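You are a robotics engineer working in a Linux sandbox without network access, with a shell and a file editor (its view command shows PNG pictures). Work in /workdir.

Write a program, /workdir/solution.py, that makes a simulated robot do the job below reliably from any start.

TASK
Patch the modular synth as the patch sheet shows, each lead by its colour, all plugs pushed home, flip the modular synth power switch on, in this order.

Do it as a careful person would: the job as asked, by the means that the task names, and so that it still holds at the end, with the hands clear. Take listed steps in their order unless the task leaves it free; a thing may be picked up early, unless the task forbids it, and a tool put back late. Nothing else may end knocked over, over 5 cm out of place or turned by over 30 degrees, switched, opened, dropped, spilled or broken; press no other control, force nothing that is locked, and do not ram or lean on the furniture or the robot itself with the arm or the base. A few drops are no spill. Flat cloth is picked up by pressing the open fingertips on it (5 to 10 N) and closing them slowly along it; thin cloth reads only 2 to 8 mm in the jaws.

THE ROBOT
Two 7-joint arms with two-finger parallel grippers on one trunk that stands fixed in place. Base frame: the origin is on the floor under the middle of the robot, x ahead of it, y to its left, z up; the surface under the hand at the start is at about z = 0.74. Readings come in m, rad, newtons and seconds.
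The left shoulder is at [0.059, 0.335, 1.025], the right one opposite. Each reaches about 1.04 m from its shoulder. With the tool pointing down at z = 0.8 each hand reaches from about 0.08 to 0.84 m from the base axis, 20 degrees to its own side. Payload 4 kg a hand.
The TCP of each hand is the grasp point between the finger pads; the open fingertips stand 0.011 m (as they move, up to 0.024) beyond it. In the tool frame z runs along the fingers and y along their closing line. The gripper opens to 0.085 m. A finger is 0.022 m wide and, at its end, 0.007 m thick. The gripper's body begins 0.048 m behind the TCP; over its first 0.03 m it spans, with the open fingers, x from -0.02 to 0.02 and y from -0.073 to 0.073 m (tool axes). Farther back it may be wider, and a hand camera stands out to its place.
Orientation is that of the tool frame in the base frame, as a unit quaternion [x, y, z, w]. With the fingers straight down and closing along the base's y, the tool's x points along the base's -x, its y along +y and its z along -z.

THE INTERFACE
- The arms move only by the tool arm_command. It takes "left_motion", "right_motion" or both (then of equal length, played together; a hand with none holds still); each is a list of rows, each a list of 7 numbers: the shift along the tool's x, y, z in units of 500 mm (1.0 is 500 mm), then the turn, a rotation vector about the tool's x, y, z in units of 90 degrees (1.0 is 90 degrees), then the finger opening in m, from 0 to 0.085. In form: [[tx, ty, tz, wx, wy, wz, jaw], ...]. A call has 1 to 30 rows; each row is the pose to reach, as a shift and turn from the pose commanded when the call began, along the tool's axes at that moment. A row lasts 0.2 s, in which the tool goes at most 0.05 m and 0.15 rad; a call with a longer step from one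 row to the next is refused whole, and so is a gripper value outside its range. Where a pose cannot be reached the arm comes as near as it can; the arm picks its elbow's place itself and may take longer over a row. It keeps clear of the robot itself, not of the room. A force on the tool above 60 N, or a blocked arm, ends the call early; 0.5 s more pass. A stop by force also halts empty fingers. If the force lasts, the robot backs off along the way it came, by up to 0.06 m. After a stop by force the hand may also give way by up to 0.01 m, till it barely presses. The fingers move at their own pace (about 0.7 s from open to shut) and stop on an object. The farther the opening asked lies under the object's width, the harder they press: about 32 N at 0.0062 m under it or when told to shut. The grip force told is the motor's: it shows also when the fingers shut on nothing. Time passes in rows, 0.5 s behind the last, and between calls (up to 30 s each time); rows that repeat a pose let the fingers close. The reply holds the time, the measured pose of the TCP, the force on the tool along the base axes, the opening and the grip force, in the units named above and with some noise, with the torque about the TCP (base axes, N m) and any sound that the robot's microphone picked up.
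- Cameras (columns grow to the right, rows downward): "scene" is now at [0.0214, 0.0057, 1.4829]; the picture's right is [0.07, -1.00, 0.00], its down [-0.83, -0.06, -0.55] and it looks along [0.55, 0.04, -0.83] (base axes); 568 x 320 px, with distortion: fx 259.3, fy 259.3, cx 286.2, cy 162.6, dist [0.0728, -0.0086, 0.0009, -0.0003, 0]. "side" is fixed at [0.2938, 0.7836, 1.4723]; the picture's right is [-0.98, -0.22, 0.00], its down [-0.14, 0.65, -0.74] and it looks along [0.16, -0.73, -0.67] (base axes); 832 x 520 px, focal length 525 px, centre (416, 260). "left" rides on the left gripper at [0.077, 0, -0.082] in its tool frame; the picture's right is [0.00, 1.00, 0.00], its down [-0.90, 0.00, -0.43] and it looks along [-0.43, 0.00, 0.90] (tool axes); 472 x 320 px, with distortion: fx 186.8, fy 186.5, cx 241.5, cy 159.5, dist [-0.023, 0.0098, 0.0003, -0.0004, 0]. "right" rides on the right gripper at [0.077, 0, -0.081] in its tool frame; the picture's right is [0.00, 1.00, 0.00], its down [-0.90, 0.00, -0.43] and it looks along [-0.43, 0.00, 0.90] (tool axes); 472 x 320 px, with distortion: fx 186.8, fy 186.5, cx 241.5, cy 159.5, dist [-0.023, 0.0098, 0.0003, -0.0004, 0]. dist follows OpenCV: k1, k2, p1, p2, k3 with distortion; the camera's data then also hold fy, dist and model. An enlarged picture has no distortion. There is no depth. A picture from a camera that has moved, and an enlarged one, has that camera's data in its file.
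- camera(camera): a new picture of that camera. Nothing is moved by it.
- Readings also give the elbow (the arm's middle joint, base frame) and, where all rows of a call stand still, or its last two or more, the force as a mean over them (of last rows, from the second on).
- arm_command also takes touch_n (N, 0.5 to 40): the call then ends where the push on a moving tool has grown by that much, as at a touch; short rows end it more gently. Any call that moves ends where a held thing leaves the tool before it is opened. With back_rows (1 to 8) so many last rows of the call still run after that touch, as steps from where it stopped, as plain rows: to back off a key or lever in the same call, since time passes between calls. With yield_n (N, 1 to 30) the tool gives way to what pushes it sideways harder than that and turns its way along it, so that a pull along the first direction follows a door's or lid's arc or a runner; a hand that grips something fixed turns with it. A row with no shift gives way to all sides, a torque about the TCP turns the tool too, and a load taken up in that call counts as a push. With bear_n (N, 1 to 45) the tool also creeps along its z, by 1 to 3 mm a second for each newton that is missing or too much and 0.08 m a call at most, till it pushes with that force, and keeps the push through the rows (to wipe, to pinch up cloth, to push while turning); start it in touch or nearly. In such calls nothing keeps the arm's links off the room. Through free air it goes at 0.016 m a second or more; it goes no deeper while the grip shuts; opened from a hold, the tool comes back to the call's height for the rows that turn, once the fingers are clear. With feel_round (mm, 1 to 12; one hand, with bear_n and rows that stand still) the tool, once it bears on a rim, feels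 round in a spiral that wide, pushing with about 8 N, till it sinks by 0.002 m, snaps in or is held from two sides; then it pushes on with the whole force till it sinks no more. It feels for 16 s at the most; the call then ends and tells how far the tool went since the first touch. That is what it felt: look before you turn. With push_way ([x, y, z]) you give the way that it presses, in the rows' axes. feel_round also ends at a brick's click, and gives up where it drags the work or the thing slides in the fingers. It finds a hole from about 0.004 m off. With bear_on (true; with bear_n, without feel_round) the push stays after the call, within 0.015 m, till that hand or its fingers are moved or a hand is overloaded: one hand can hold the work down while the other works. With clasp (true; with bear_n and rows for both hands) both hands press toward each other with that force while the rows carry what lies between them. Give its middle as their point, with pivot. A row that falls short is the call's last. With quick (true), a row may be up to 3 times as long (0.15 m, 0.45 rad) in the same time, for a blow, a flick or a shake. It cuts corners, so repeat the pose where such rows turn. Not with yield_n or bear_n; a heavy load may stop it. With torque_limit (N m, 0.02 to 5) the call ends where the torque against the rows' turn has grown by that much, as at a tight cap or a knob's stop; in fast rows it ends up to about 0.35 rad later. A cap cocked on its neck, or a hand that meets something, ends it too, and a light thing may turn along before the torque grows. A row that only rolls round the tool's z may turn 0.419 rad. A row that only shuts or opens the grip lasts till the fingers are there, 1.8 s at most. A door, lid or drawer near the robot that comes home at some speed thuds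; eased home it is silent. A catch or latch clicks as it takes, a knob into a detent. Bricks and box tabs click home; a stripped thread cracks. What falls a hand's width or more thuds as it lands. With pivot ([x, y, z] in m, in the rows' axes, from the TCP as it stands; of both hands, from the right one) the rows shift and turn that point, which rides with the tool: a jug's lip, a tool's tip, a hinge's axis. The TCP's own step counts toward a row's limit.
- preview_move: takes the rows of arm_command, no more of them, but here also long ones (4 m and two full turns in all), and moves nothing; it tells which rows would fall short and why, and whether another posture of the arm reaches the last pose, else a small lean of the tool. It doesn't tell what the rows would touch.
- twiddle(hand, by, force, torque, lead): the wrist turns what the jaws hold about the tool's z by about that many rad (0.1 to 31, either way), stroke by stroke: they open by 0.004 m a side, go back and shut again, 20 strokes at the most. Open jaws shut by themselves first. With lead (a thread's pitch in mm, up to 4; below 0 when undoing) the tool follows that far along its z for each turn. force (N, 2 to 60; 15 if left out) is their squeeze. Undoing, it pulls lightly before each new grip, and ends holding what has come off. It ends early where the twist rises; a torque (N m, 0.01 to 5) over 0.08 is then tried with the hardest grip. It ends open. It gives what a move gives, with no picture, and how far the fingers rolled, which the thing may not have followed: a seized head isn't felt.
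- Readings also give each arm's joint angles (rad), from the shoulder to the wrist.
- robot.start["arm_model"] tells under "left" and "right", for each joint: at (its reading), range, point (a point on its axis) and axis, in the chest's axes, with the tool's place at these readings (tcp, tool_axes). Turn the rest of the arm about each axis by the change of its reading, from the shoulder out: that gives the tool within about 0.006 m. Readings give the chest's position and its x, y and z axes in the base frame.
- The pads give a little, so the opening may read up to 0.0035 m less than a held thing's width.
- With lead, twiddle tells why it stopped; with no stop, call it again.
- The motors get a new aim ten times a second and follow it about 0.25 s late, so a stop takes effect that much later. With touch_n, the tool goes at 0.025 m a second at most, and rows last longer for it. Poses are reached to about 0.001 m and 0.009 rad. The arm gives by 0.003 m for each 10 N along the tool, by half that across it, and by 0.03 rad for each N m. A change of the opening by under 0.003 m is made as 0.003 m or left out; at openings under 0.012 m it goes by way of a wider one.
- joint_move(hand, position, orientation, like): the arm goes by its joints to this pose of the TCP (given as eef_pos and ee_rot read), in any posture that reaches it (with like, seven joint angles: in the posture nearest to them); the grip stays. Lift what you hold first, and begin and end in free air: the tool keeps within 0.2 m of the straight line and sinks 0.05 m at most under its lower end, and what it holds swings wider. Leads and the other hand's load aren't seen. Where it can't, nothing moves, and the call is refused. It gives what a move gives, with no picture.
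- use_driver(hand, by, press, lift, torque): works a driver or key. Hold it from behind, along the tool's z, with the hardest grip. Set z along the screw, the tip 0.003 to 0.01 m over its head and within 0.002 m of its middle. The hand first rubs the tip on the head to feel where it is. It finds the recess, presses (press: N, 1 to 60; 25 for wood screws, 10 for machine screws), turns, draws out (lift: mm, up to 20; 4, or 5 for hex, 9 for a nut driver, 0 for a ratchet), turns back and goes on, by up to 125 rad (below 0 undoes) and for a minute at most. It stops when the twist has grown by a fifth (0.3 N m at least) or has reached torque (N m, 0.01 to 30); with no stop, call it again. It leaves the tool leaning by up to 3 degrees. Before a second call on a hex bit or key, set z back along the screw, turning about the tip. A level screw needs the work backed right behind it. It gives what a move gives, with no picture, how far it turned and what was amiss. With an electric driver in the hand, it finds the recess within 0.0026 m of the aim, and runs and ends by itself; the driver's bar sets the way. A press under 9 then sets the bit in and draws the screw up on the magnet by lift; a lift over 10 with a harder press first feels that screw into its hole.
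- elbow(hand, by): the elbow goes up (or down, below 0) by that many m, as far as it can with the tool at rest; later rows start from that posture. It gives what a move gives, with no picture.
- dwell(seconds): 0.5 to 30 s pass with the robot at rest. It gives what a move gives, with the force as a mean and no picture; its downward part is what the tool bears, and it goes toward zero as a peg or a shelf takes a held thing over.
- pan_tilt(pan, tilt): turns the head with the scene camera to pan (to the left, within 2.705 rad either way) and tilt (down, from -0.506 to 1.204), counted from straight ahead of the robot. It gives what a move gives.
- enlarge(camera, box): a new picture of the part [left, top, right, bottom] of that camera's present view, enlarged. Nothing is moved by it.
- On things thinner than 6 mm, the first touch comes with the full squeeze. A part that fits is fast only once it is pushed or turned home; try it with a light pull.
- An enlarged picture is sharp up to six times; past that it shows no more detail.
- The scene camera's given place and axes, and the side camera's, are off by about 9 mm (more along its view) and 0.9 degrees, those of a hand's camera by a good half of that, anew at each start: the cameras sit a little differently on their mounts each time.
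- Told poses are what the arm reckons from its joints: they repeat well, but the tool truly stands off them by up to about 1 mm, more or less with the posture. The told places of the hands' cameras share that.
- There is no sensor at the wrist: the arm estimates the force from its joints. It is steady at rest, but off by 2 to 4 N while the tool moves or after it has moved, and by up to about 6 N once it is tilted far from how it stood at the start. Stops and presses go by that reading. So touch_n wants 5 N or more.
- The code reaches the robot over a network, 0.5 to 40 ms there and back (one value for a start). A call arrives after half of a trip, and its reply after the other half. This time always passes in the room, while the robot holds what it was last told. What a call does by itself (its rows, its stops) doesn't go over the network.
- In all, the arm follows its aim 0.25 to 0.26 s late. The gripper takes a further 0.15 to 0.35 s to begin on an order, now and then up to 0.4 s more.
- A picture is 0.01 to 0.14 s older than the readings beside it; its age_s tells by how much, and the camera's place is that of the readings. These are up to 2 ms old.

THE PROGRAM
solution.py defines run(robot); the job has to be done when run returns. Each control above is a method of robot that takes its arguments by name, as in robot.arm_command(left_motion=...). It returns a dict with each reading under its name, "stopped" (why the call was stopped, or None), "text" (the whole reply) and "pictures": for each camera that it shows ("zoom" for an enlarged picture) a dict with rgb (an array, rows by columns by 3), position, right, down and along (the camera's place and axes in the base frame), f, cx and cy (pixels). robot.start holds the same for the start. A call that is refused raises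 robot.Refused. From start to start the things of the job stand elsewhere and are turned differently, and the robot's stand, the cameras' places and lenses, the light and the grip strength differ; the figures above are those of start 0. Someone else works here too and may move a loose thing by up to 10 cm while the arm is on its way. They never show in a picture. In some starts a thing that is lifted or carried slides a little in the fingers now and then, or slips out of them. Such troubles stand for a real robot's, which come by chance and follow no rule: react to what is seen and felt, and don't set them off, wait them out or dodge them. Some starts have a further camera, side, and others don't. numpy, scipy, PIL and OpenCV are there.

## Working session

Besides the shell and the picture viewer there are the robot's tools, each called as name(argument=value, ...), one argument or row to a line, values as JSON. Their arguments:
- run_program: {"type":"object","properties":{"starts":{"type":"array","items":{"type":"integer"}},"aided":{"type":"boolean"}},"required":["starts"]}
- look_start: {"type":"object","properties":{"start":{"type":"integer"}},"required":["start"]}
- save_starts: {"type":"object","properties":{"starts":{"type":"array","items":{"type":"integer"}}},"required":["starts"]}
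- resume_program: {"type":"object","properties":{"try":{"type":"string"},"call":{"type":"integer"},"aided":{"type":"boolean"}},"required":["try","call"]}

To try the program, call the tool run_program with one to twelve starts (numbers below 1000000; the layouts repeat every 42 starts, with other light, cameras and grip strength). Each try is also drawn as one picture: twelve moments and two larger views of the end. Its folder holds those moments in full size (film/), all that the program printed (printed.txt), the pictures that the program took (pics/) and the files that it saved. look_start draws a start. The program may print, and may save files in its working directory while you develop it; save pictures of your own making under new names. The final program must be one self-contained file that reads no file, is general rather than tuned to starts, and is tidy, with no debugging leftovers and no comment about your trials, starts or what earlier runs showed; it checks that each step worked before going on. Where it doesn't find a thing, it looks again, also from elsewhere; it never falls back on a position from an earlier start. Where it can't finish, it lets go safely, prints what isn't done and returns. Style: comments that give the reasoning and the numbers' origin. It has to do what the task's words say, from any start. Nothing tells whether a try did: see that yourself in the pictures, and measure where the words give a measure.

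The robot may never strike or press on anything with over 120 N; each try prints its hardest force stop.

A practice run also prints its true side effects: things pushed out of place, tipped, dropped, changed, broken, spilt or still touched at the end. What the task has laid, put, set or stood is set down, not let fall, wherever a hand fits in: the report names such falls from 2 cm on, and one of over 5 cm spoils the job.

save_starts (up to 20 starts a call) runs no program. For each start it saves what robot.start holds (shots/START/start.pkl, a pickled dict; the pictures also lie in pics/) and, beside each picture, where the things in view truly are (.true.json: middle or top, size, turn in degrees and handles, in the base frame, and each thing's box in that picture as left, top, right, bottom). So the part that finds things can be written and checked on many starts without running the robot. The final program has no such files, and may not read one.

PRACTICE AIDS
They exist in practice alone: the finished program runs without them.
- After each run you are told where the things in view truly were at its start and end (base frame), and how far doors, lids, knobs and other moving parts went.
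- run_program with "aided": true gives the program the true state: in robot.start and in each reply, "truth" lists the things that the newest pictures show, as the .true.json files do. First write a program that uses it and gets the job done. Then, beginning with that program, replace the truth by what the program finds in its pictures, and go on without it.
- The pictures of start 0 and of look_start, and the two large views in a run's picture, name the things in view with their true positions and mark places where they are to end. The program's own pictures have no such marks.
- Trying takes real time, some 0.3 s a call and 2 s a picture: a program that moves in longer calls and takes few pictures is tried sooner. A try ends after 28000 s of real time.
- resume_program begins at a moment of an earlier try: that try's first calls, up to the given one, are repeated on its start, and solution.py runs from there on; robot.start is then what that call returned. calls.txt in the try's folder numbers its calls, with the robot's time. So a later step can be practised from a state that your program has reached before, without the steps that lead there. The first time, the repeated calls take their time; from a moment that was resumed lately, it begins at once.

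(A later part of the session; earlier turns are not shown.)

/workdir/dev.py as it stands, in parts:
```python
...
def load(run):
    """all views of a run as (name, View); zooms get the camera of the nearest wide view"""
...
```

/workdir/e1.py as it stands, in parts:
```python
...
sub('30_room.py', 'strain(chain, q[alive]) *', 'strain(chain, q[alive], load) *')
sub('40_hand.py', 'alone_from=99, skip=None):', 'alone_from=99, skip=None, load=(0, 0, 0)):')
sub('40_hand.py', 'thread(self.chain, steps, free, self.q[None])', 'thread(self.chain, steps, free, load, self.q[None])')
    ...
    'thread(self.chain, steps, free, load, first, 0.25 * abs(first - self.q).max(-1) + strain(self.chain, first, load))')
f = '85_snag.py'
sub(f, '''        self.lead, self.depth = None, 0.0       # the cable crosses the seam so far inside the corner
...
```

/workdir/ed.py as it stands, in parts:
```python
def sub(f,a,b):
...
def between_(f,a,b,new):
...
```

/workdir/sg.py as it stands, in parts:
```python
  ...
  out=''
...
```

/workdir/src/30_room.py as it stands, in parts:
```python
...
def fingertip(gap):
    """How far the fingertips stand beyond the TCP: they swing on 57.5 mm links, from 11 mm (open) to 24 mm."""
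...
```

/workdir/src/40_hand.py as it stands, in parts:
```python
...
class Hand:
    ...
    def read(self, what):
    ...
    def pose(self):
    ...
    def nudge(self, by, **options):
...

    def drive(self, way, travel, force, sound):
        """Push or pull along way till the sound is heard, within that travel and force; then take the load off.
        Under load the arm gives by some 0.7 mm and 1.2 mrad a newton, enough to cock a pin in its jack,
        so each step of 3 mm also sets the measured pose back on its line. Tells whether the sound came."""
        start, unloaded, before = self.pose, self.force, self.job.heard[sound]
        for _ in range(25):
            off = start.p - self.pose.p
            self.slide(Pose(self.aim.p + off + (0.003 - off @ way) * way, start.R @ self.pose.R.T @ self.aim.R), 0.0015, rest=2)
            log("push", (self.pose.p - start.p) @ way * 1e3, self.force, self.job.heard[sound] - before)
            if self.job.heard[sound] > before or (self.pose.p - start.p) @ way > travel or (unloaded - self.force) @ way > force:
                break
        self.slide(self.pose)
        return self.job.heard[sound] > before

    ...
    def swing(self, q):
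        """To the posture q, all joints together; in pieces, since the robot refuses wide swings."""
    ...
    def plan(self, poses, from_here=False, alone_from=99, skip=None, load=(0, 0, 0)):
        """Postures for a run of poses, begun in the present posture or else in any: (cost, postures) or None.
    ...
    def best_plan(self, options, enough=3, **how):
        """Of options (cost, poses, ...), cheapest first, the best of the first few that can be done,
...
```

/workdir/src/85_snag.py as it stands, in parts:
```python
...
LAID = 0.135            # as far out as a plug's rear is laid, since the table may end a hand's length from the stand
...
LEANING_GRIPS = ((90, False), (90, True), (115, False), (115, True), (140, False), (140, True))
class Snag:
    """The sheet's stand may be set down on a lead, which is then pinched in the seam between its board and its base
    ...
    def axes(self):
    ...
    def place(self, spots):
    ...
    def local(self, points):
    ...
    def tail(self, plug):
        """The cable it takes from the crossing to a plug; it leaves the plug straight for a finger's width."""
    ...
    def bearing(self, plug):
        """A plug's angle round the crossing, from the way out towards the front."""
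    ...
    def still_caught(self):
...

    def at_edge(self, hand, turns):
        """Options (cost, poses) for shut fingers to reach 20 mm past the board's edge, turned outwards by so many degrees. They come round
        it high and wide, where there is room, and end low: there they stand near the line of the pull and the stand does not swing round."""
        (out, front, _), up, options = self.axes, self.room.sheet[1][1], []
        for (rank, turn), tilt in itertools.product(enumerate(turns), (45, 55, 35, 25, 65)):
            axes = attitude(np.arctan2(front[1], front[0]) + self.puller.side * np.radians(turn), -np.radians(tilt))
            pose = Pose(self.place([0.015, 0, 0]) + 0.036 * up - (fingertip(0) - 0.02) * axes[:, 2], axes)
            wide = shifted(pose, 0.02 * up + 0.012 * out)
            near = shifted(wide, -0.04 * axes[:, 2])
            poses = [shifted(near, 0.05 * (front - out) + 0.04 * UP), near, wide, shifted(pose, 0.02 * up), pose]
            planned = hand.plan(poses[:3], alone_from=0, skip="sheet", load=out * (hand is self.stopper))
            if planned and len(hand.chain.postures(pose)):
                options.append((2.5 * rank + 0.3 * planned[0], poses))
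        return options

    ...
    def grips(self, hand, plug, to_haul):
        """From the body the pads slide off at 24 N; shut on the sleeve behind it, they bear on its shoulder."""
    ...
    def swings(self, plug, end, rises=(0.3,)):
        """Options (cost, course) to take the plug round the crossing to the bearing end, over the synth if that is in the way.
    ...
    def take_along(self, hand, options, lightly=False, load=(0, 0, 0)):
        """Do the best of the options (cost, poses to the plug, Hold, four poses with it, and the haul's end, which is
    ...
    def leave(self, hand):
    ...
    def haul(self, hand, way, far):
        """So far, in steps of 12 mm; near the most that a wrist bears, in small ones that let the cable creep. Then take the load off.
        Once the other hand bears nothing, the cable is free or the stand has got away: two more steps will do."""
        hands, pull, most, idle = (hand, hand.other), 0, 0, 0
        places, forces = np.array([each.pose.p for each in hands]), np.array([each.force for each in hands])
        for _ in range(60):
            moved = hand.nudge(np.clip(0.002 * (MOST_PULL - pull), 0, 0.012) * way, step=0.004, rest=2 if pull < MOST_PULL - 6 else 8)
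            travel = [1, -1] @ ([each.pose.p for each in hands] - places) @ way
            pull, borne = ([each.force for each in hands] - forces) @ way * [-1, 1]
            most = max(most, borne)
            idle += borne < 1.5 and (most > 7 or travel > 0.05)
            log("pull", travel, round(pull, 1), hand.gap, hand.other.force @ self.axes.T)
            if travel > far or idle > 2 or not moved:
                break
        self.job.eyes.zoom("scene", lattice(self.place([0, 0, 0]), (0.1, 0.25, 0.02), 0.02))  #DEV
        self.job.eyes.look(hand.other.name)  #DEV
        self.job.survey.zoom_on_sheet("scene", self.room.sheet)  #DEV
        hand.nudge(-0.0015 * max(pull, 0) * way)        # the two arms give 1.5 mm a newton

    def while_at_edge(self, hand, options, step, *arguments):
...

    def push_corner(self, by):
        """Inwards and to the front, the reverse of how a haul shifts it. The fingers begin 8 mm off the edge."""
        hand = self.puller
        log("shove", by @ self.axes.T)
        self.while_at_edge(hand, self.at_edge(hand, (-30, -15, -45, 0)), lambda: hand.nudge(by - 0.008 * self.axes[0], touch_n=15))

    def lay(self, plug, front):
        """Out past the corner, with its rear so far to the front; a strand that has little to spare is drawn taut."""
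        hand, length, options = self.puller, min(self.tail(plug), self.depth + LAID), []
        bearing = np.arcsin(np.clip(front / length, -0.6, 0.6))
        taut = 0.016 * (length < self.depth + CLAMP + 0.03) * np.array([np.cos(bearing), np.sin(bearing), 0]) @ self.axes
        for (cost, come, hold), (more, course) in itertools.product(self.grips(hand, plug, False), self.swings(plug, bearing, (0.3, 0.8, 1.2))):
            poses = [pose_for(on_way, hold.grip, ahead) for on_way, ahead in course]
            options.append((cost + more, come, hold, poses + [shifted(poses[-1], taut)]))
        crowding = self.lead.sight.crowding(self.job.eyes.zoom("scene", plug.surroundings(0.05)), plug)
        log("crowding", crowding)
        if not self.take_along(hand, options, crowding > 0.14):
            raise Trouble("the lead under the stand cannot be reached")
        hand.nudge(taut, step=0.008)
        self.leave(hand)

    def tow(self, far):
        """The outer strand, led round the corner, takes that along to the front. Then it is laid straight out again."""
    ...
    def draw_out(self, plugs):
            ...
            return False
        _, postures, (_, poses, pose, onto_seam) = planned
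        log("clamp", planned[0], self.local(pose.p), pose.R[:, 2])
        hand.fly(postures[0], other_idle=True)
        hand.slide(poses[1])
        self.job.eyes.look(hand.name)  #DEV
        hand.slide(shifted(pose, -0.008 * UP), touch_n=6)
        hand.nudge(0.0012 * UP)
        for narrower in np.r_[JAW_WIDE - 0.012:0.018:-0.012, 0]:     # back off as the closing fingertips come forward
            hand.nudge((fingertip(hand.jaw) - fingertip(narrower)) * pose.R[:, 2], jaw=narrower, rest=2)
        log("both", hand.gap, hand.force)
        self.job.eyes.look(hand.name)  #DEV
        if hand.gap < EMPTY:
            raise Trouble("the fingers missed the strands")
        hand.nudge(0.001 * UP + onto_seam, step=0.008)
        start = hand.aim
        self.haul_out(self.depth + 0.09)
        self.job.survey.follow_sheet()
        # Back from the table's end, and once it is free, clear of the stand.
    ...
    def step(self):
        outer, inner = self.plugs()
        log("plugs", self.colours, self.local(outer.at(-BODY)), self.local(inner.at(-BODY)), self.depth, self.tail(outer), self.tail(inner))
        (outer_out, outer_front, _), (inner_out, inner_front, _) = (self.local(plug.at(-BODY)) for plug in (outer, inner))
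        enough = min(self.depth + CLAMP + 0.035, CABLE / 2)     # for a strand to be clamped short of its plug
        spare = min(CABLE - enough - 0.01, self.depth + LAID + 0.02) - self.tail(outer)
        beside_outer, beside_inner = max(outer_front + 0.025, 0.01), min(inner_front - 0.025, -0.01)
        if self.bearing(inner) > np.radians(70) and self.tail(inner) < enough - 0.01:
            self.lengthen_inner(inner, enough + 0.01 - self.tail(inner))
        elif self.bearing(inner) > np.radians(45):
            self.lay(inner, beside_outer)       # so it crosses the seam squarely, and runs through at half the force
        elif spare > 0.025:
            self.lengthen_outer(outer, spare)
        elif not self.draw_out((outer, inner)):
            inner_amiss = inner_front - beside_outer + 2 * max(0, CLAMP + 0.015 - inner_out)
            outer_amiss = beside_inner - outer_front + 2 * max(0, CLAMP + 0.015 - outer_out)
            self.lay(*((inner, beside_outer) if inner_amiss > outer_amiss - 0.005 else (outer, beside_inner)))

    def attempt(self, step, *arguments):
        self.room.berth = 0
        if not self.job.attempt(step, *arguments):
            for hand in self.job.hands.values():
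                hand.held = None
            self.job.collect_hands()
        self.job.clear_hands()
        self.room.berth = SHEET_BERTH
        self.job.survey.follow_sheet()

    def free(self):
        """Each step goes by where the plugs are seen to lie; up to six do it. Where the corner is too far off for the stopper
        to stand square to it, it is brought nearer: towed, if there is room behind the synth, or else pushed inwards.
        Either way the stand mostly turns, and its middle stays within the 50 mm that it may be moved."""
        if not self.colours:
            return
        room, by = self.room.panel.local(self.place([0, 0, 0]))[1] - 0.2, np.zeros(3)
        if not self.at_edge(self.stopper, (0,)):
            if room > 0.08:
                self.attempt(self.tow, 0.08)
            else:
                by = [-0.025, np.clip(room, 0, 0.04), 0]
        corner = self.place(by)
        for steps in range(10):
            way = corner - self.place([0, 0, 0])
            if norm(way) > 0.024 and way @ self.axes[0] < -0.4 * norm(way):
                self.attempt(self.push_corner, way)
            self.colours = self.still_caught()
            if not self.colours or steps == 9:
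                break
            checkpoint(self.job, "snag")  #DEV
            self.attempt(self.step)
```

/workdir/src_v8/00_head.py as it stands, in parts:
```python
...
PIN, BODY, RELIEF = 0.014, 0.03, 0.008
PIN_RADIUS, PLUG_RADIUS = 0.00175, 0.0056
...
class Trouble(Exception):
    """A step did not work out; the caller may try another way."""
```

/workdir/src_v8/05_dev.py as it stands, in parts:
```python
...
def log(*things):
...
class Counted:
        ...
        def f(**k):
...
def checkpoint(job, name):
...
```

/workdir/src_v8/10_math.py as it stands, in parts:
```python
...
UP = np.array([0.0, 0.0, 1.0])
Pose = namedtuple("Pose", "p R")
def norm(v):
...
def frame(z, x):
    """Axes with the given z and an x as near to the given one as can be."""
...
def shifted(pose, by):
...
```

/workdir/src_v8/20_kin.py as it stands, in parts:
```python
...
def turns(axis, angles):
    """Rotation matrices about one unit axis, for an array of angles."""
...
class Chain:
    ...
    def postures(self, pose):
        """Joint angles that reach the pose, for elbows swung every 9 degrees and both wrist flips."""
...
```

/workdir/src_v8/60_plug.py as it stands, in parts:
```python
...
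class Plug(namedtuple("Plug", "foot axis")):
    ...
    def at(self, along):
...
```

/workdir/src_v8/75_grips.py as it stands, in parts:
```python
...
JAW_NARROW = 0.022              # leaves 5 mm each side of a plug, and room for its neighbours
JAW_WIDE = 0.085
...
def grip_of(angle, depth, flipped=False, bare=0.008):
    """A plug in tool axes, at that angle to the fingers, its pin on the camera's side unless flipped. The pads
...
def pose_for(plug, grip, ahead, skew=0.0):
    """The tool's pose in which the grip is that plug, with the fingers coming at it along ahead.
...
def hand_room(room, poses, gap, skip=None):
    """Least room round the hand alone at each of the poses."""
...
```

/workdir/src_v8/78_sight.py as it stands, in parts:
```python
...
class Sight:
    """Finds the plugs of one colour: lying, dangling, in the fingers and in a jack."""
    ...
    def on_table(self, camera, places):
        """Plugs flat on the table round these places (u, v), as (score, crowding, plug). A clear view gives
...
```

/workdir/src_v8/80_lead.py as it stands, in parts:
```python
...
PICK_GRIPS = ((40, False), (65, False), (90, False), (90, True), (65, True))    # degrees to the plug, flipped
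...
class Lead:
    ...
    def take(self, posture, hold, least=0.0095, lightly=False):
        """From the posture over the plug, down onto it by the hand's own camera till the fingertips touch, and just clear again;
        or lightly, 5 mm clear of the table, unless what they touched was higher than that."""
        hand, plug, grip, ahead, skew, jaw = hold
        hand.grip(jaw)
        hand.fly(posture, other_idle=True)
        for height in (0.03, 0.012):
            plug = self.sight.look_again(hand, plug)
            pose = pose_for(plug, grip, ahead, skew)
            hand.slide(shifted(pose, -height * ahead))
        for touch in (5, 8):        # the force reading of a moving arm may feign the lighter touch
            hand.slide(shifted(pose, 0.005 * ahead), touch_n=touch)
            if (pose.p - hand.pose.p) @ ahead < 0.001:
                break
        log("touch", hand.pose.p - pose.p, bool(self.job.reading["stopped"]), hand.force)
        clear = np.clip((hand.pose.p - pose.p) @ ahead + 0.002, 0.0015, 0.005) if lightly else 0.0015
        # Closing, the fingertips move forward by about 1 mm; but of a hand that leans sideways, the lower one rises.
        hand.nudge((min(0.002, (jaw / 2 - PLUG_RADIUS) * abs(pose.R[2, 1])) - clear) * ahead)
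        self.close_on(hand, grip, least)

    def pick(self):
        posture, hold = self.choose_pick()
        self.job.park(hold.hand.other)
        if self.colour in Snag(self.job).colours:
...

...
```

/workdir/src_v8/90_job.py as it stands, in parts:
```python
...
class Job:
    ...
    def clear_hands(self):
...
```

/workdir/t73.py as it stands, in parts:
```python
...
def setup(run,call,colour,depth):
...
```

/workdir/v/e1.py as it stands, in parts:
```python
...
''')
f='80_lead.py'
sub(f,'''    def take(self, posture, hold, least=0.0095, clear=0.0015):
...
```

```bash
cd /workdir; export OMP_NUM_THREADS=1; cat > t85.py <<'EOF'
from t73 import *
F,j,S,P=setup('059_start3',84,'pink',.031); j.clear_hands()
P=[p for _,_,p in Sight(j,'pink').on_table('scene',[j.room.panel.local(S.place([-0.14,.04,0]))[:2]])]
p=min(P,key=lambda p:S.local(p.foot)[0]); print(S.local(p.at(-BODY)),S.local(p.foot),p.axis@S.axes.T)
h=S.puller
for deg,fl in PICK_GRIPS[:2]+LEANING_GRIPS:
  for bare in (0.008,BODY+.003):
    grip=grip_of(np.radians(deg),PLUG_RADIUS-0.001,fl,bare)
    down=frame(p.axis,-UP)[:,0]; out=[]
    for roll,skew in ((0,0),(0,-.3),(0,.3),(0,-.55),(0,.55),(.3,0),(-.3,0),(.55,0),(-.55,0)):
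        ahead=turns(p.axis,roll)@down; pose=pose_for(p,grip,ahead,skew)
        come=[shifted(pose,-0.09*ahead),pose]
        out.append(f"{hand_room(j.room,[pose],JAW_NARROW+.022*abs(skew))[0]*1e3:4.0f}{'+' if h.plan(come,alone_from=0,skip='sheet') else ('.' if len(h.chain.postures(pose)) else ' ')}")
    print(deg,fl,round(bare,3),*out)
EOF
python t85.py; python sg.py 056_start3 057_start3 | cut -c1-200 | grep -v emerging | head -40
```

```text
[-0.2631  0.0182  0.0028] [-0.2929  0.0219  0.0028] [-0.9923  0.1237  0.0003]
40 False 0.008  -19.   -5+  -33    -5+  -50     1+  -43     6+  -60 
40 False 0.033  -22.   -1+  -42     4+  -64    -2+  -46     3+  -63 
65 False 0.008   -5+   -5+  -11    -6+  -12     1+  -35     5+  -58 
65 False 0.033   -8+   -1+  -20     3+  -26    -2+  -38     2+  -61 
90 False 0.008   -5    -8    -7    -9    -6    -1+  -30     3+  -54 
90 False 0.033   -7    -4   -15    -0   -18    -4+  -33     0+  -57 
90 True 0.008   -5    -8    -7    -9    -6    -1+  -30     3+  -54 
90 True 0.033   -7    -4   -15    -0   -18    -4+  -33     0+  -57 
115 False 0.008   -2    -9    -2   -14    -1     2   -27     6+  -49 
115 False 0.033   -5    -5   -11    -5   -15    -1   -29     4+  -52 
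115 True 0.008   -2    -9    -2   -14    -1     2   -27     6+  -49 
115 True 0.033   -5    -5   -11    -4   -15    -1   -29     4+  -52 
140 False 0.008   -3   -23     1   -37    -5     3   -27     1   -45 
140 False 0.033   -6   -20    -8   -43   -10     0   -30     1   -47 
140 True 0.008   -3   -23     1   -37     4     3   -27     6   -45 
140 True 0.033   -6   -20    -8   -28   -10     0   -30     5   -47 
056_start3
c48 plugs ['pink'] [ 0.032 -0.035 0.002] [-0.259 0.046 0.002] 0.033 0.075 0.231
c49 take left 9.543 [-0.000 -0.000 -1. ] -0.55 0.034 [ 0.301 0.383 -0.872]
c75 plugs ['pink'] [ 0.028 -0.044 0.002] [0.127 0.012 0.002] 0.032 0.075 0.164
c76 TROUBLE the lead under the stand cannot be reached
c85 plugs ['pink'] [ 0.028 -0.044 0.002] [0.127 0.012 0.002] 0.032 0.075 0.164
c86 TROUBLE the lead under the stand cannot be reached
c95 plugs ['pink'] [ 0.027 -0.044 0.002] [0.126 0.012 0.002] 0.032 0.075 0.164
c96 take left 9.195 [ 0.252 -0.153 -0.955] 0 0.022 [ 0.292 -0.040 -0.955]
c120 sheet [-11 -2 0] 2
c122 plugs ['pink'] [ 0.026 -0.040 0.002] [ 0.132 -0.011 0.002] 0.031 0.072 0.169
c123 take left 8.015 [ 0.274 -0.109 -0.955] 0 0.022 [ 0.294 -0.025 -0.955]
c147 sheet [-14 -3 -0] 3
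c149 plugs ['pink'] [ 0.136 -0.042 0.002] [ 0.023 -0.045 0.002] 0.03 0.176 0.071
c149 TROUBLE the lead under the stand cannot be reached
c158 plugs ['pink'] [ 0.136 -0.042 0.002] [ 0.023 -0.045 0.002] 0.03 0.176 0.071
c158 TROUBLE the lead under the stand cannot be reached
c167 plugs ['pink'] [ 0.136 -0.042 0.002] [ 0.023 -0.045 0.002] 0.03 0.176 0.071
c167 TROUBLE the lead under the stand cannot be reached
c176 plugs ['pink'] [ 0.136 -0.042 0.002] [ 0.023 -0.045 0.002] 0.03 0.176 0.071
c176 TROUBLE the lead under the stand cannot be reached
c184 ===== green
c252 HEARD : snap
c272 HEARD : snap
c278 ===== blue
c350 HEARD : snap
c373 HEARD : snap
c379 ===== purple
c450 HEARD : snap
c474 HEARD : snap
c479 ===== red
c574 HEARD : snap
c594 HEARD : snap
c599 ===== pink
c599 ===== orange
c699 HEARD : snap
c723 HEARD : snap
c727 ===== yellow
c813 HEARD : snap
c837 HEARD : snap
```

```bash
cd /workdir; python - <<'EOF'
import glob,re,numpy as np,os
for d in sorted(glob.glob('runs/0[4-5]*_start*')):
    if not os.path.exists(d+'/log.txt'): continue
    tot=np.zeros(3); a=0
    for l in open(d+'/log.txt'):
        m=re.match(r'\[.*?\] sheet \[(.*)\] (\S+)',l)
        if m: tot+=np.array(m.group(1).split(),float); a+=float(m.group(2))
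    if np.linalg.norm(tot)>25: print(d,tot.round(0),round(np.linalg.norm(tot)),round(a), [f for f in os.listdir(d) if not f.startswith(('fit','state'))])
EOF
cat runs/059_start3/printed.txt; cat shots/3/pics/000_scene.true.json | python -c "
import json,sys
d=json.load(sys.stdin)
for t in (d if isinstance(d,list) else d.get('things',d)): print(str(t)[:200])" | head -30
```

```text
runs/040_start19 [-17.  26.  -0.] 31 10 ['log.txt', 'film', 'calls.txt', 'solution.py', 'printed.txt', 'pics', 'film.png']
runs/040_start3 [ 27. -22.  -0.] 35 3 ['log.txt', 'film', 'calls.txt', 'solution.py', 'printed.txt', 'pics', 'film.png']
runs/040_start38 [17. 46.  0.] 49 38 ['log.txt', 'film', 'calls.txt', 'solution.py', 'printed.txt', 'pics', 'film.png']
runs/040_start8 [ 3. 25.  0.] 25 16 ['log.txt', 'film', 'calls.txt', 'solution.py', 'printed.txt', 'pics', 'film.png']
runs/053_start23 [-244.   81.   -0.] 257 -52 ['log.txt', 'film', 'calls.txt', 'solution.py', 'printed.txt', 'pics', 'film.png']
runs/053_start3 [-12.  56.   0.] 58 -9 ['log.txt', 'film', 'calls.txt', 'solution.py', 'printed.txt', 'pics', 'film.png']
runs/054_start19 [-14. -21.   0.] 25 1 ['log.txt', 'film', 'calls.txt', 'solution.py', 'printed.txt', 'pics', 'film.png']
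runs/054_start23 [-3. 75. -0.] 75 4 ['log.txt', 'film', 'calls.txt', 'solution.py', 'printed.txt', 'pics', 'film.png']
runs/054_start38 [15. 53. -0.] 55 -11 ['log.txt', 'film', 'calls.txt', 'solution.py', 'printed.txt', 'pics', 'film.png']
runs/056_start19 [-35.  55.   0.] 65 -6 ['log.txt', 'film', 'calls.txt', 'solution.py', 'printed.txt', 'pics', 'film.png']
runs/056_start3 [-27.  -7.   0.] 28 6 ['log.txt', 'film', 'calls.txt', 'solution.py', 'printed.txt', 'pics', 'film.png']
runs/057_start38 [ 11. 111.  -0.] 111 -16 ['log.txt', 'film', 'calls.txt', 'solution.py', 'printed.txt', 'pics', 'film.png']
runs/058_start23 [-12. 112.  -0.] 113 -7 ['log.txt', 'film', 'calls.txt', 'solution.py', 'printed.txt', 'pics', 'film.png']
runs/058_start3 [ 14. -47.  -0.] 49 17 ['log.txt', 'film', 'calls.txt', 'solution.py', 'printed.txt', 'pics', 'film.png']
runs/058_start38 [-49. -43.   0.] 65 21 ['log.txt', 'film', 'calls.txt', 'solution.py', 'printed.txt', 'pics', 'film.png']
runs/059_start3 [-44.   1.   0.] 45 10 ['log.txt', 'film', 'calls.txt', 'solution.py', 'printed.txt', 'pics', 'film.png']
runs/059_start38 [-17. -29.  -0.] 34 -4 ['log.txt', 'film', 'calls.txt', 'solution.py', 'printed.txt', 'pics', 'film.png']
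Not done: the power is not seen to be on; leads still to be patched: pink. Last trouble: the pin does not find the jack.
{'name': 'yellow patch lead', 'centre': [0.353, 0.203, 0.743], 'corners': [[0.353, 0.349, 0.746], [0.352, 0.057, 0.746], [0.352, 0.057, 0.746], [0.353, 0.349, 0.746]], 'top_z': 0.746, 'box': [179, 198
{'name': 'yellow plug', 'centre': [0.353, 0.377, 0.746], 'size': [0.011, 0.011, 0.044], 'yaw': -5.0, 'tilt': 90, 'foot_top_z': [0.74, 0.751], 'box': [164, 208, 179, 213]}
{'name': 'yellow plug', 'centre': [0.352, 0.029, 0.746], 'size': [0.011, 0.011, 0.044], 'yaw': -5.0, 'tilt': 90, 'foot_top_z': [0.74, 0.751], 'box': [254, 196, 267, 200]}
{'name': 'blue patch lead', 'centre': [0.384, -0.346, 0.743], 'corners': [[0.361, -0.202, 0.746], [0.407, -0.49, 0.746], [0.407, -0.49, 0.746], [0.361, -0.202, 0.746]], 'top_z': 0.746, 'box': [317, 17
{'name': 'blue plug', 'centre': [0.357, -0.174, 0.746], 'size': [0.011, 0.011, 0.044], 'yaw': 5.0, 'tilt': 90, 'foot_top_z': [0.74, 0.751], 'box': [305, 187, 317, 192]}
{'name': 'blue plug', 'centre': [0.411, -0.518, 0.746], 'size': [0.011, 0.011, 0.044], 'yaw': 5.0, 'tilt': 90, 'foot_top_z': [0.74, 0.751], 'box': [377, 167, 387, 171]}
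{'name': 'green patch lead', 'centre': [0.398, 0.181, 0.743], 'corners': [[0.383, 0.035, 0.746], [0.383, 0.035, 0.746], [0.411, 0.326, 0.746], [0.411, 0.326, 0.746]], 'top_z': 0.746, 'box': [187, 190,
{'name': 'green plug', 'centre': [0.414, 0.354, 0.746], 'size': [0.011, 0.011, 0.044], 'yaw': -10.0, 'tilt': 90, 'foot_top_z': [0.74, 0.751], 'box': [173, 193, 187, 196]}
{'name': 'green plug', 'centre': [0.381, 0.008, 0.746], 'size': [0.011, 0.011, 0.044], 'yaw': -9.0, 'tilt': 90, 'foot_top_z': [0.74, 0.751], 'box': [259, 189, 271, 192]}
{'name': 'red patch lead', 'centre': [0.375, -0.2, 0.743], 'corners': [[0.338, -0.059, 0.746], [0.412, -0.341, 0.746], [0.412, -0.341, 0.746], [0.338, -0.059, 0.746]], 'top_z': 0.746, 'box': [284, 174
{'name': 'red plug', 'centre': [0.331, -0.032, 0.746], 'size': [0.011, 0.011, 0.044], 'yaw': 10.0, 'tilt': 90, 'foot_top_z': [0.74, 0.751], 'box': [272, 197, 284, 203]}
{'name': 'red plug', 'centre': [0.419, -0.369, 0.746], 'size': [0.011, 0.011, 0.044], 'yaw': 11.0, 'tilt': 90, 'foot_top_z': [0.74, 0.751], 'box': [344, 170, 354, 174]}
{'name': 'purple patch lead', 'centre': [0.678, 0.194, 0.743], 'corners': [[0.63, 0.056, 0.746], [0.63, 0.056, 0.746], [0.727, 0.332, 0.746], [0.727, 0.332, 0.746]], 'top_z': 0.746, 'box': [194, 136, 
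{'name': 'purple plug', 'centre': [0.736, 0.358, 0.746], 'size': [0.011, 0.011, 0.044], 'yaw': -23.0, 'tilt': 90, 'foot_top_z': [0.74, 0.751]}
{'name': 'purple plug', 'centre': [0.621, 0.03, 0.746], 'size': [0.011, 0.011, 0.044], 'yaw': -24.0, 'tilt': 90, 'foot_top_z': [0.74, 0.751]}
{'name': 'orange patch lead', 'centre': [0.609, -0.261, 0.743], 'corners': [[0.559, -0.398, 0.746], [0.559, -0.398, 0.746], [0.661, -0.124, 0.746], [0.661, -0.124, 0.746]], 'top_z': 0.746, 'box': [288
```

```bash
cd /workdir; python - <<'EOF'
import glob,re,numpy as np,os
R=[]
for d in sorted(glob.glob('runs/05[2-9]*_start*')):
    if not os.path.exists(d+'/log.txt'): continue
    L=open(d+'/log.txt').read().split('\n')
    for i,l in enumerate(L):
        m=re.match(r'\[.*?\] touch \[(.*?)\] (\S+)',l)
        if m:
            g=next((x for x in L[i+1:i+4] if '] gap' in x),None)
            R.append((round(float(m.group(1).split()[2])*1e3,1),round(float(g.split()[4])*1e3,1) if g else -1,d[5:]))
z=np.array([r[0] for r in R]); print(len(R),np.histogram(z,np.arange(-6,16))[0])
print([r for r in sorted(R) if r[0]>4.8 or not 9.5<r[1]<13.5])
EOF
```

```text
321 [ 0 11 19 65 82 73 24  3  8  4  7  0  0  1  0  0 18  6  0  0  0]
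[(-4.8, 0.0, '059_start23'), (-4.3, 8.6, '059_start23'), (-2.5, 0.0, '059_start23'), (-1.4, 2.9, '057_start19'), (-1.4, 3.2, '053_start19'), (-1.1, 3.2, '054_start19'), (-1.1, 3.2, '056_start19'), (-0.9, 3.2, '059_start23'), (0.6, 0.0, '056_start38'), (0.7, 0.0, '056_start38'), (0.8, 0.0, '056_start38'), (0.8, 0.0, '056_start38'), (0.8, 0.0, '056_start38'), (0.8, 0.0, '056_start38'), (0.9, 0.0, '056_start38'), (1.6, 0.0, '052_start199'), (4.3, 3.2, '053_start23'), (4.5, 0.0, '052_start179'), (4.5, 3.2, '058_start23'), (4.6, 2.9, '057_start23'), (4.7, 2.9, '059_start23'), (4.7, 3.2, '054_start23'), (4.7, 3.2, '056_start23'), (7.7, 0.0, '058_start23'), (10.3, 0.0, '054_start23'), (10.3, 0.0, '058_start23'), (10.3, 0.0, '059_start23'), (10.5, 0.0, '054_start23'), (10.5, 0.0, '054_start23'), (10.5, 0.0, '059_start23'), (10.5, 0.0, '059_start23'), (10.5, 0.0, '059_start23'), (10.6, 0.0, '052_start199'), (10.6, 0.0, '052_start199'), (10.6, 0.0, '054_start23'), (10.6, 0.0, '054_start23'), (10.6, 0.0, '058_start23'), (10.6, 0.0, '059_start23'), (10.7, 0.0, '052_start199'), (10.7, 0.0, '059_start23'), (10.7, 0.0, '059_start23'), (10.9, 0.0, '059_start23'), (11.0, 0.0, '059_start23'), (11.0, 0.0, '059_start23'), (11.0, 0.0, '059_start23'), (11.1, 0.0, '059_start23'), (11.2, 0.0, '059_start23'), (11.3, 0.0, '059_start23')]
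```

```bash
cd /workdir; export OMP_NUM_THREADS=1; cat > e2.py <<'EOF'
from ed import *
sub('80_lead.py', '''        clear = np.clip(''', '''        if (pose.p - hand.pose.p) @ ahead > 0.007 and plug.foot[2] < self.room.table + 0.009:
            self.sweep_aside(hand, ahead)
            raise Trouble("another plug lay under a finger")
        clear = np.clip(''')
sub('80_lead.py', '''    def pick(self):''', '''    def sweep_aside(self, hand, ahead):
        """Opening while it bears on a loose thing with some 5 N, a finger drags that out of the way."""
        hand.nudge(0.0015 * ahead)
        hand.grip_in_place(hand.jaw + 0.012 * np.arange(1, 5))
        hand.nudge(-0.025 * ahead)

    def pick(self):''')
sub('40_hand.py', '''    def drive(self,''', '''    def grip_in_place(self, jaws):
        """Through these openings, while the hand makes up for the fingertips' swing."""
        for jaw in jaws:
            self.nudge((fingertip(self.jaw) - fingertip(jaw)) * self.aim.R[:, 2], jaw=jaw, rest=2)

    def drive(self,''')
f = '85_snag.py'
sub(f, '''        for narrower in np.r_[JAW_WIDE - 0.012:0.018:-0.012, 0]:     # back off as the closing fingertips come forward
            hand.nudge((fingertip(hand.jaw) - fingertip(narrower)) * pose.R[:, 2], jaw=narrower, rest=2)
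''', '''        hand.grip_in_place(np.r_[JAW_WIDE - 0.012:0.018:-0.012, 0])
''')
sub(f, "def at_edge(self, hand, turns):", "def at_edge(self, hand, turns, spot=(0.015, 0, 0)):")
sub(f, "Pose(self.place([0.015, 0, 0]) + 0.036 * up", "Pose(self.place(spot) + 0.036 * up")
between_(f, "    def push_corner(self, by):", "    def lay(self, plug, front):", '''    def push_corner(self, by):
        """Inwards and to the front by its edge, which undoes the shift that a haul gives it, or backwards by its face."""
        hand, (out, front, _) = self.puller, self.axes

        def push(gap):
            hand.nudge(by + gap, touch_n=15)
            hand.nudge(-gap / 2)

        log("shove", by @ self.axes.T)
        if norm(by) > 0.024 and by @ out < -0.4 * norm(by):
            self.while_at_edge(hand, self.at_edge(hand, (-30, -15, -45, 0)), push, -0.008 * out)
        elif by @ front < -0.06:
            self.while_at_edge(hand, self.at_edge(hand, (0, -15, -30), (-0.035, 0.04, 0)), push, -0.014 * front)

''')
sub(f, '''a strand that has little to spare is drawn taut."""''', '''a strand that has little to spare is drawn taut.
        Tells whether the plug could be reached."""''')
sub(f, '''        if not self.take_along(hand, options, crowding > 0.14):
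            raise Trouble("the lead under the stand cannot be reached")
        hand.nudge(taut, step=0.008)
        self.leave(hand)
''', '''        if not self.take_along(hand, options, crowding > 0.14):
            return False
        hand.nudge(taut, step=0.008)
        self.leave(hand)
        return True
''')
sub(f, '''        elif self.bearing(inner) > np.radians(45):
            self.lay(inner, beside_outer)       # so it crosses the seam squarely, and runs through at half the force
''', '''        elif self.bearing(inner) > np.radians(45) and self.lay(inner, beside_outer):
            return      # so it crosses the seam squarely, and runs through at half the force
''')
sub(f, '''        self.room.berth = 0
        if not self.job.attempt(step, *arguments):
''', '''        self.room.berth = -0.008        # the fingers may brush the stand; their outline is that much too stout
        if not self.job.attempt(step, *arguments):
            self.job.troubles += 1
''')
between_(f, "        room, by = self.room.panel.local", "            checkpoint(self.job, \"snag\")", '''        found, by = self.place([0, 0, 0]), np.zeros(3)
        if not self.at_edge(self.stopper, (0,)):
            room = self.room.panel.local(found)[1] - 0.2
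            if room > 0.08:
                self.attempt(self.tow, 0.08)
            else:
                by = [-0.025, np.clip(room, 0, 0.04), 0]
        corner = self.place(by)
        for steps in range(10):
            self.colours = self.still_caught()
            way = (corner if self.colours and steps < 9 else found) - self.place([0, 0, 0])
            if norm(way) > 0.024:
                self.attempt(self.push_corner, way)
                self.colours = self.still_caught()
            if not self.colours or steps == 9:
                break
''')
sub(f, "if norm(by) > 0.024 and by @ out < -0.4 * norm(by):", "if by @ out < -0.4 * norm(by):")
EOF
python e2.py; ./build.sh; sed -n '/    def attempt/,$p' src/85_snag.py; cat > t86.py <<'EOF'
from t73 import *
F,j,S,P=setup('059_start3',84,'pink',.031); j.clear_hands(); j.room.berth=-.008
P=[p for _,_,p in Sight(j,'pink').on_table('scene',[j.room.panel.local(S.place([-0.14,.04,0]))[:2]])]
p=min(P,key=lambda p:S.local(p.foot)[0]); hand=S.puller
length=min(S.tail(p),S.depth+LAID); bearing=np.arcsin(.01/length); options=[]
for (cost, come, hold), (more, course) in itertools.product(S.grips(hand, p, False), S.swings(p, bearing, (0.3, 0.8, 1.2))):
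    poses = [pose_for(on_way, hold.grip, ahead) for on_way, ahead in course]
    options.append((cost + more, come, hold, poses + [poses[-1]]))
planned = hand.best_plan([(cost, come + [shifted(come[1], 0.012 * UP)] + poses, hold) for cost, come, hold, poses in options
                                  if len(hand.chain.postures(poses[-1]))], alone_from=0, skip="sheet")
print(len(options), planned and (planned[0],planned[2][2][2:],[(S.local(p.p).round(3),(p.R[:,2]@S.axes.T).round(2)) for p in planned[2][1]]))
print([(round(c,1),S.local(ps[-1].p+fingertip(0)*ps[-1].R[:,2]).round(3),(ps[-1].R[:,2]@S.axes.T).round(2)) for c,ps in S.at_edge(hand,(0,-15,-30),(-.035,.04,0))][:5])
EOF
python t86.py
```

```text
    def attempt(self, step, *arguments):
        self.room.berth = -0.008        # the fingers may brush the stand; their outline is that much too stout
        if not self.job.attempt(step, *arguments):
            self.job.troubles += 1
            for hand in self.job.hands.values():
                hand.held = None
            self.job.collect_hands()
        self.job.clear_hands()
        self.room.berth = SHEET_BERTH
        self.job.survey.follow_sheet()

    def free(self):
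        """Each step goes by where the plugs are seen to lie; up to six do it. Where the corner is too far off for the stopper
        to stand square to it, it is brought nearer: towed, if there is room behind the synth, or else pushed inwards.
        Either way the stand mostly turns, and its middle stays within the 50 mm that it may be moved."""
        if not self.colours:
            return
        found, by = self.place([0, 0, 0]), np.zeros(3)
        if not self.at_edge(self.stopper, (0,)):
            room = self.room.panel.local(found)[1] - 0.2
            if room > 0.08:
                self.attempt(self.tow, 0.08)
            else:
                by = [-0.025, np.clip(room, 0, 0.04), 0]
        corner = self.place(by)
        for steps in range(10):
            self.colours = self.still_caught()
            way = (corner if self.colours and steps < 9 else found) - self.place([0, 0, 0])
            if norm(way) > 0.024:
                self.attempt(self.push_corner, way)
                self.colours = self.still_caught()
            if not self.colours or steps == 9:
                break
            checkpoint(self.job, "snag")  #DEV
            self.attempt(self.step)


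81 (np.float64(7.921463874514), (Plug(foot=array([0.0163, 0.    , 0.0321]), axis=array([0.9063, 0.    , 0.4226])), array([-0.    , -0.0003, -1.    ]), 0, 0.022), [(array([-0.265,  0.018,  0.115]), array([-0.42,  0.05, -0.91])), (array([-0.265,  0.018,  0.025]), array([-0.42,  0.05, -0.91])), (array([-0.265,  0.018,  0.037]), array([-0.42,  0.05, -0.91])), (array([-0.153,  0.138,  0.131]), array([-0.29,  0.02, -0.96])), (array([-0.029,  0.15 ,  0.148]), array([ 0.  ,  0.14, -0.99])), (array([0.077, 0.119, 0.113]), array([ 0.3 ,  0.02, -0.95])), (array([0.136, 0.017, 0.037]), array([ 0.42, -0.24, -0.87])), (array([0.136, 0.017, 0.037]), array([ 0.42, -0.24, -0.87]))])
[(np.float64(0.2), array([-0.035,  0.008,  0.017]), array([-0.  , -0.71, -0.71])), (np.float64(0.2), array([-0.035,  0.006,  0.02 ]), array([-0.  , -0.82, -0.57])), (np.float64(0.1), array([-0.035,  0.011,  0.015]), array([-0.  , -0.57, -0.82])), (np.float64(0.1), array([-0.035,  0.014,  0.013]), array([-0.  , -0.42, -0.91])), (np.float64(0.2), array([-0.035,  0.004,  0.023]), array([-0.  , -0.91, -0.42]))]
```

```bash
cd /workdir; export OMP_NUM_THREADS=1; python - <<'EOF'
from ed import *
f='85_snag.py'
sub(f,'''        hands, pull, most, idle = (hand, hand.other), 0, 0, 0
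''','''        hands, pull, most, idle, travels = (hand, hand.other), 0, 0, 0, [-np.inf] * 12
''')
sub(f,'''            if travel > far or idle > 2 or not moved:
                break
''','''            if travel > far or idle > 2 or travel < travels[-12] + 0.001 or not moved:
                break
            travels.append(travel)
''')
EOF
cat > n1.py <<'EOF'

ONLY = []
_free, _unpatched = Snag.free, Job.unpatched
def free(self):
    try:
        _free(self)
    finally:
        if self.lead and not ONLY: ONLY.append(self.lead.colour)
Snag.free = free
Job.unpatched = lambda self: [c for c in _unpatched(self) if c in ONLY or not ONLY]
_switch = Job.switch_on
Job.switch_on = lambda self: None if ONLY else _switch(self)
EOF
./build.sh n1.py
```

```text
(no output)
```

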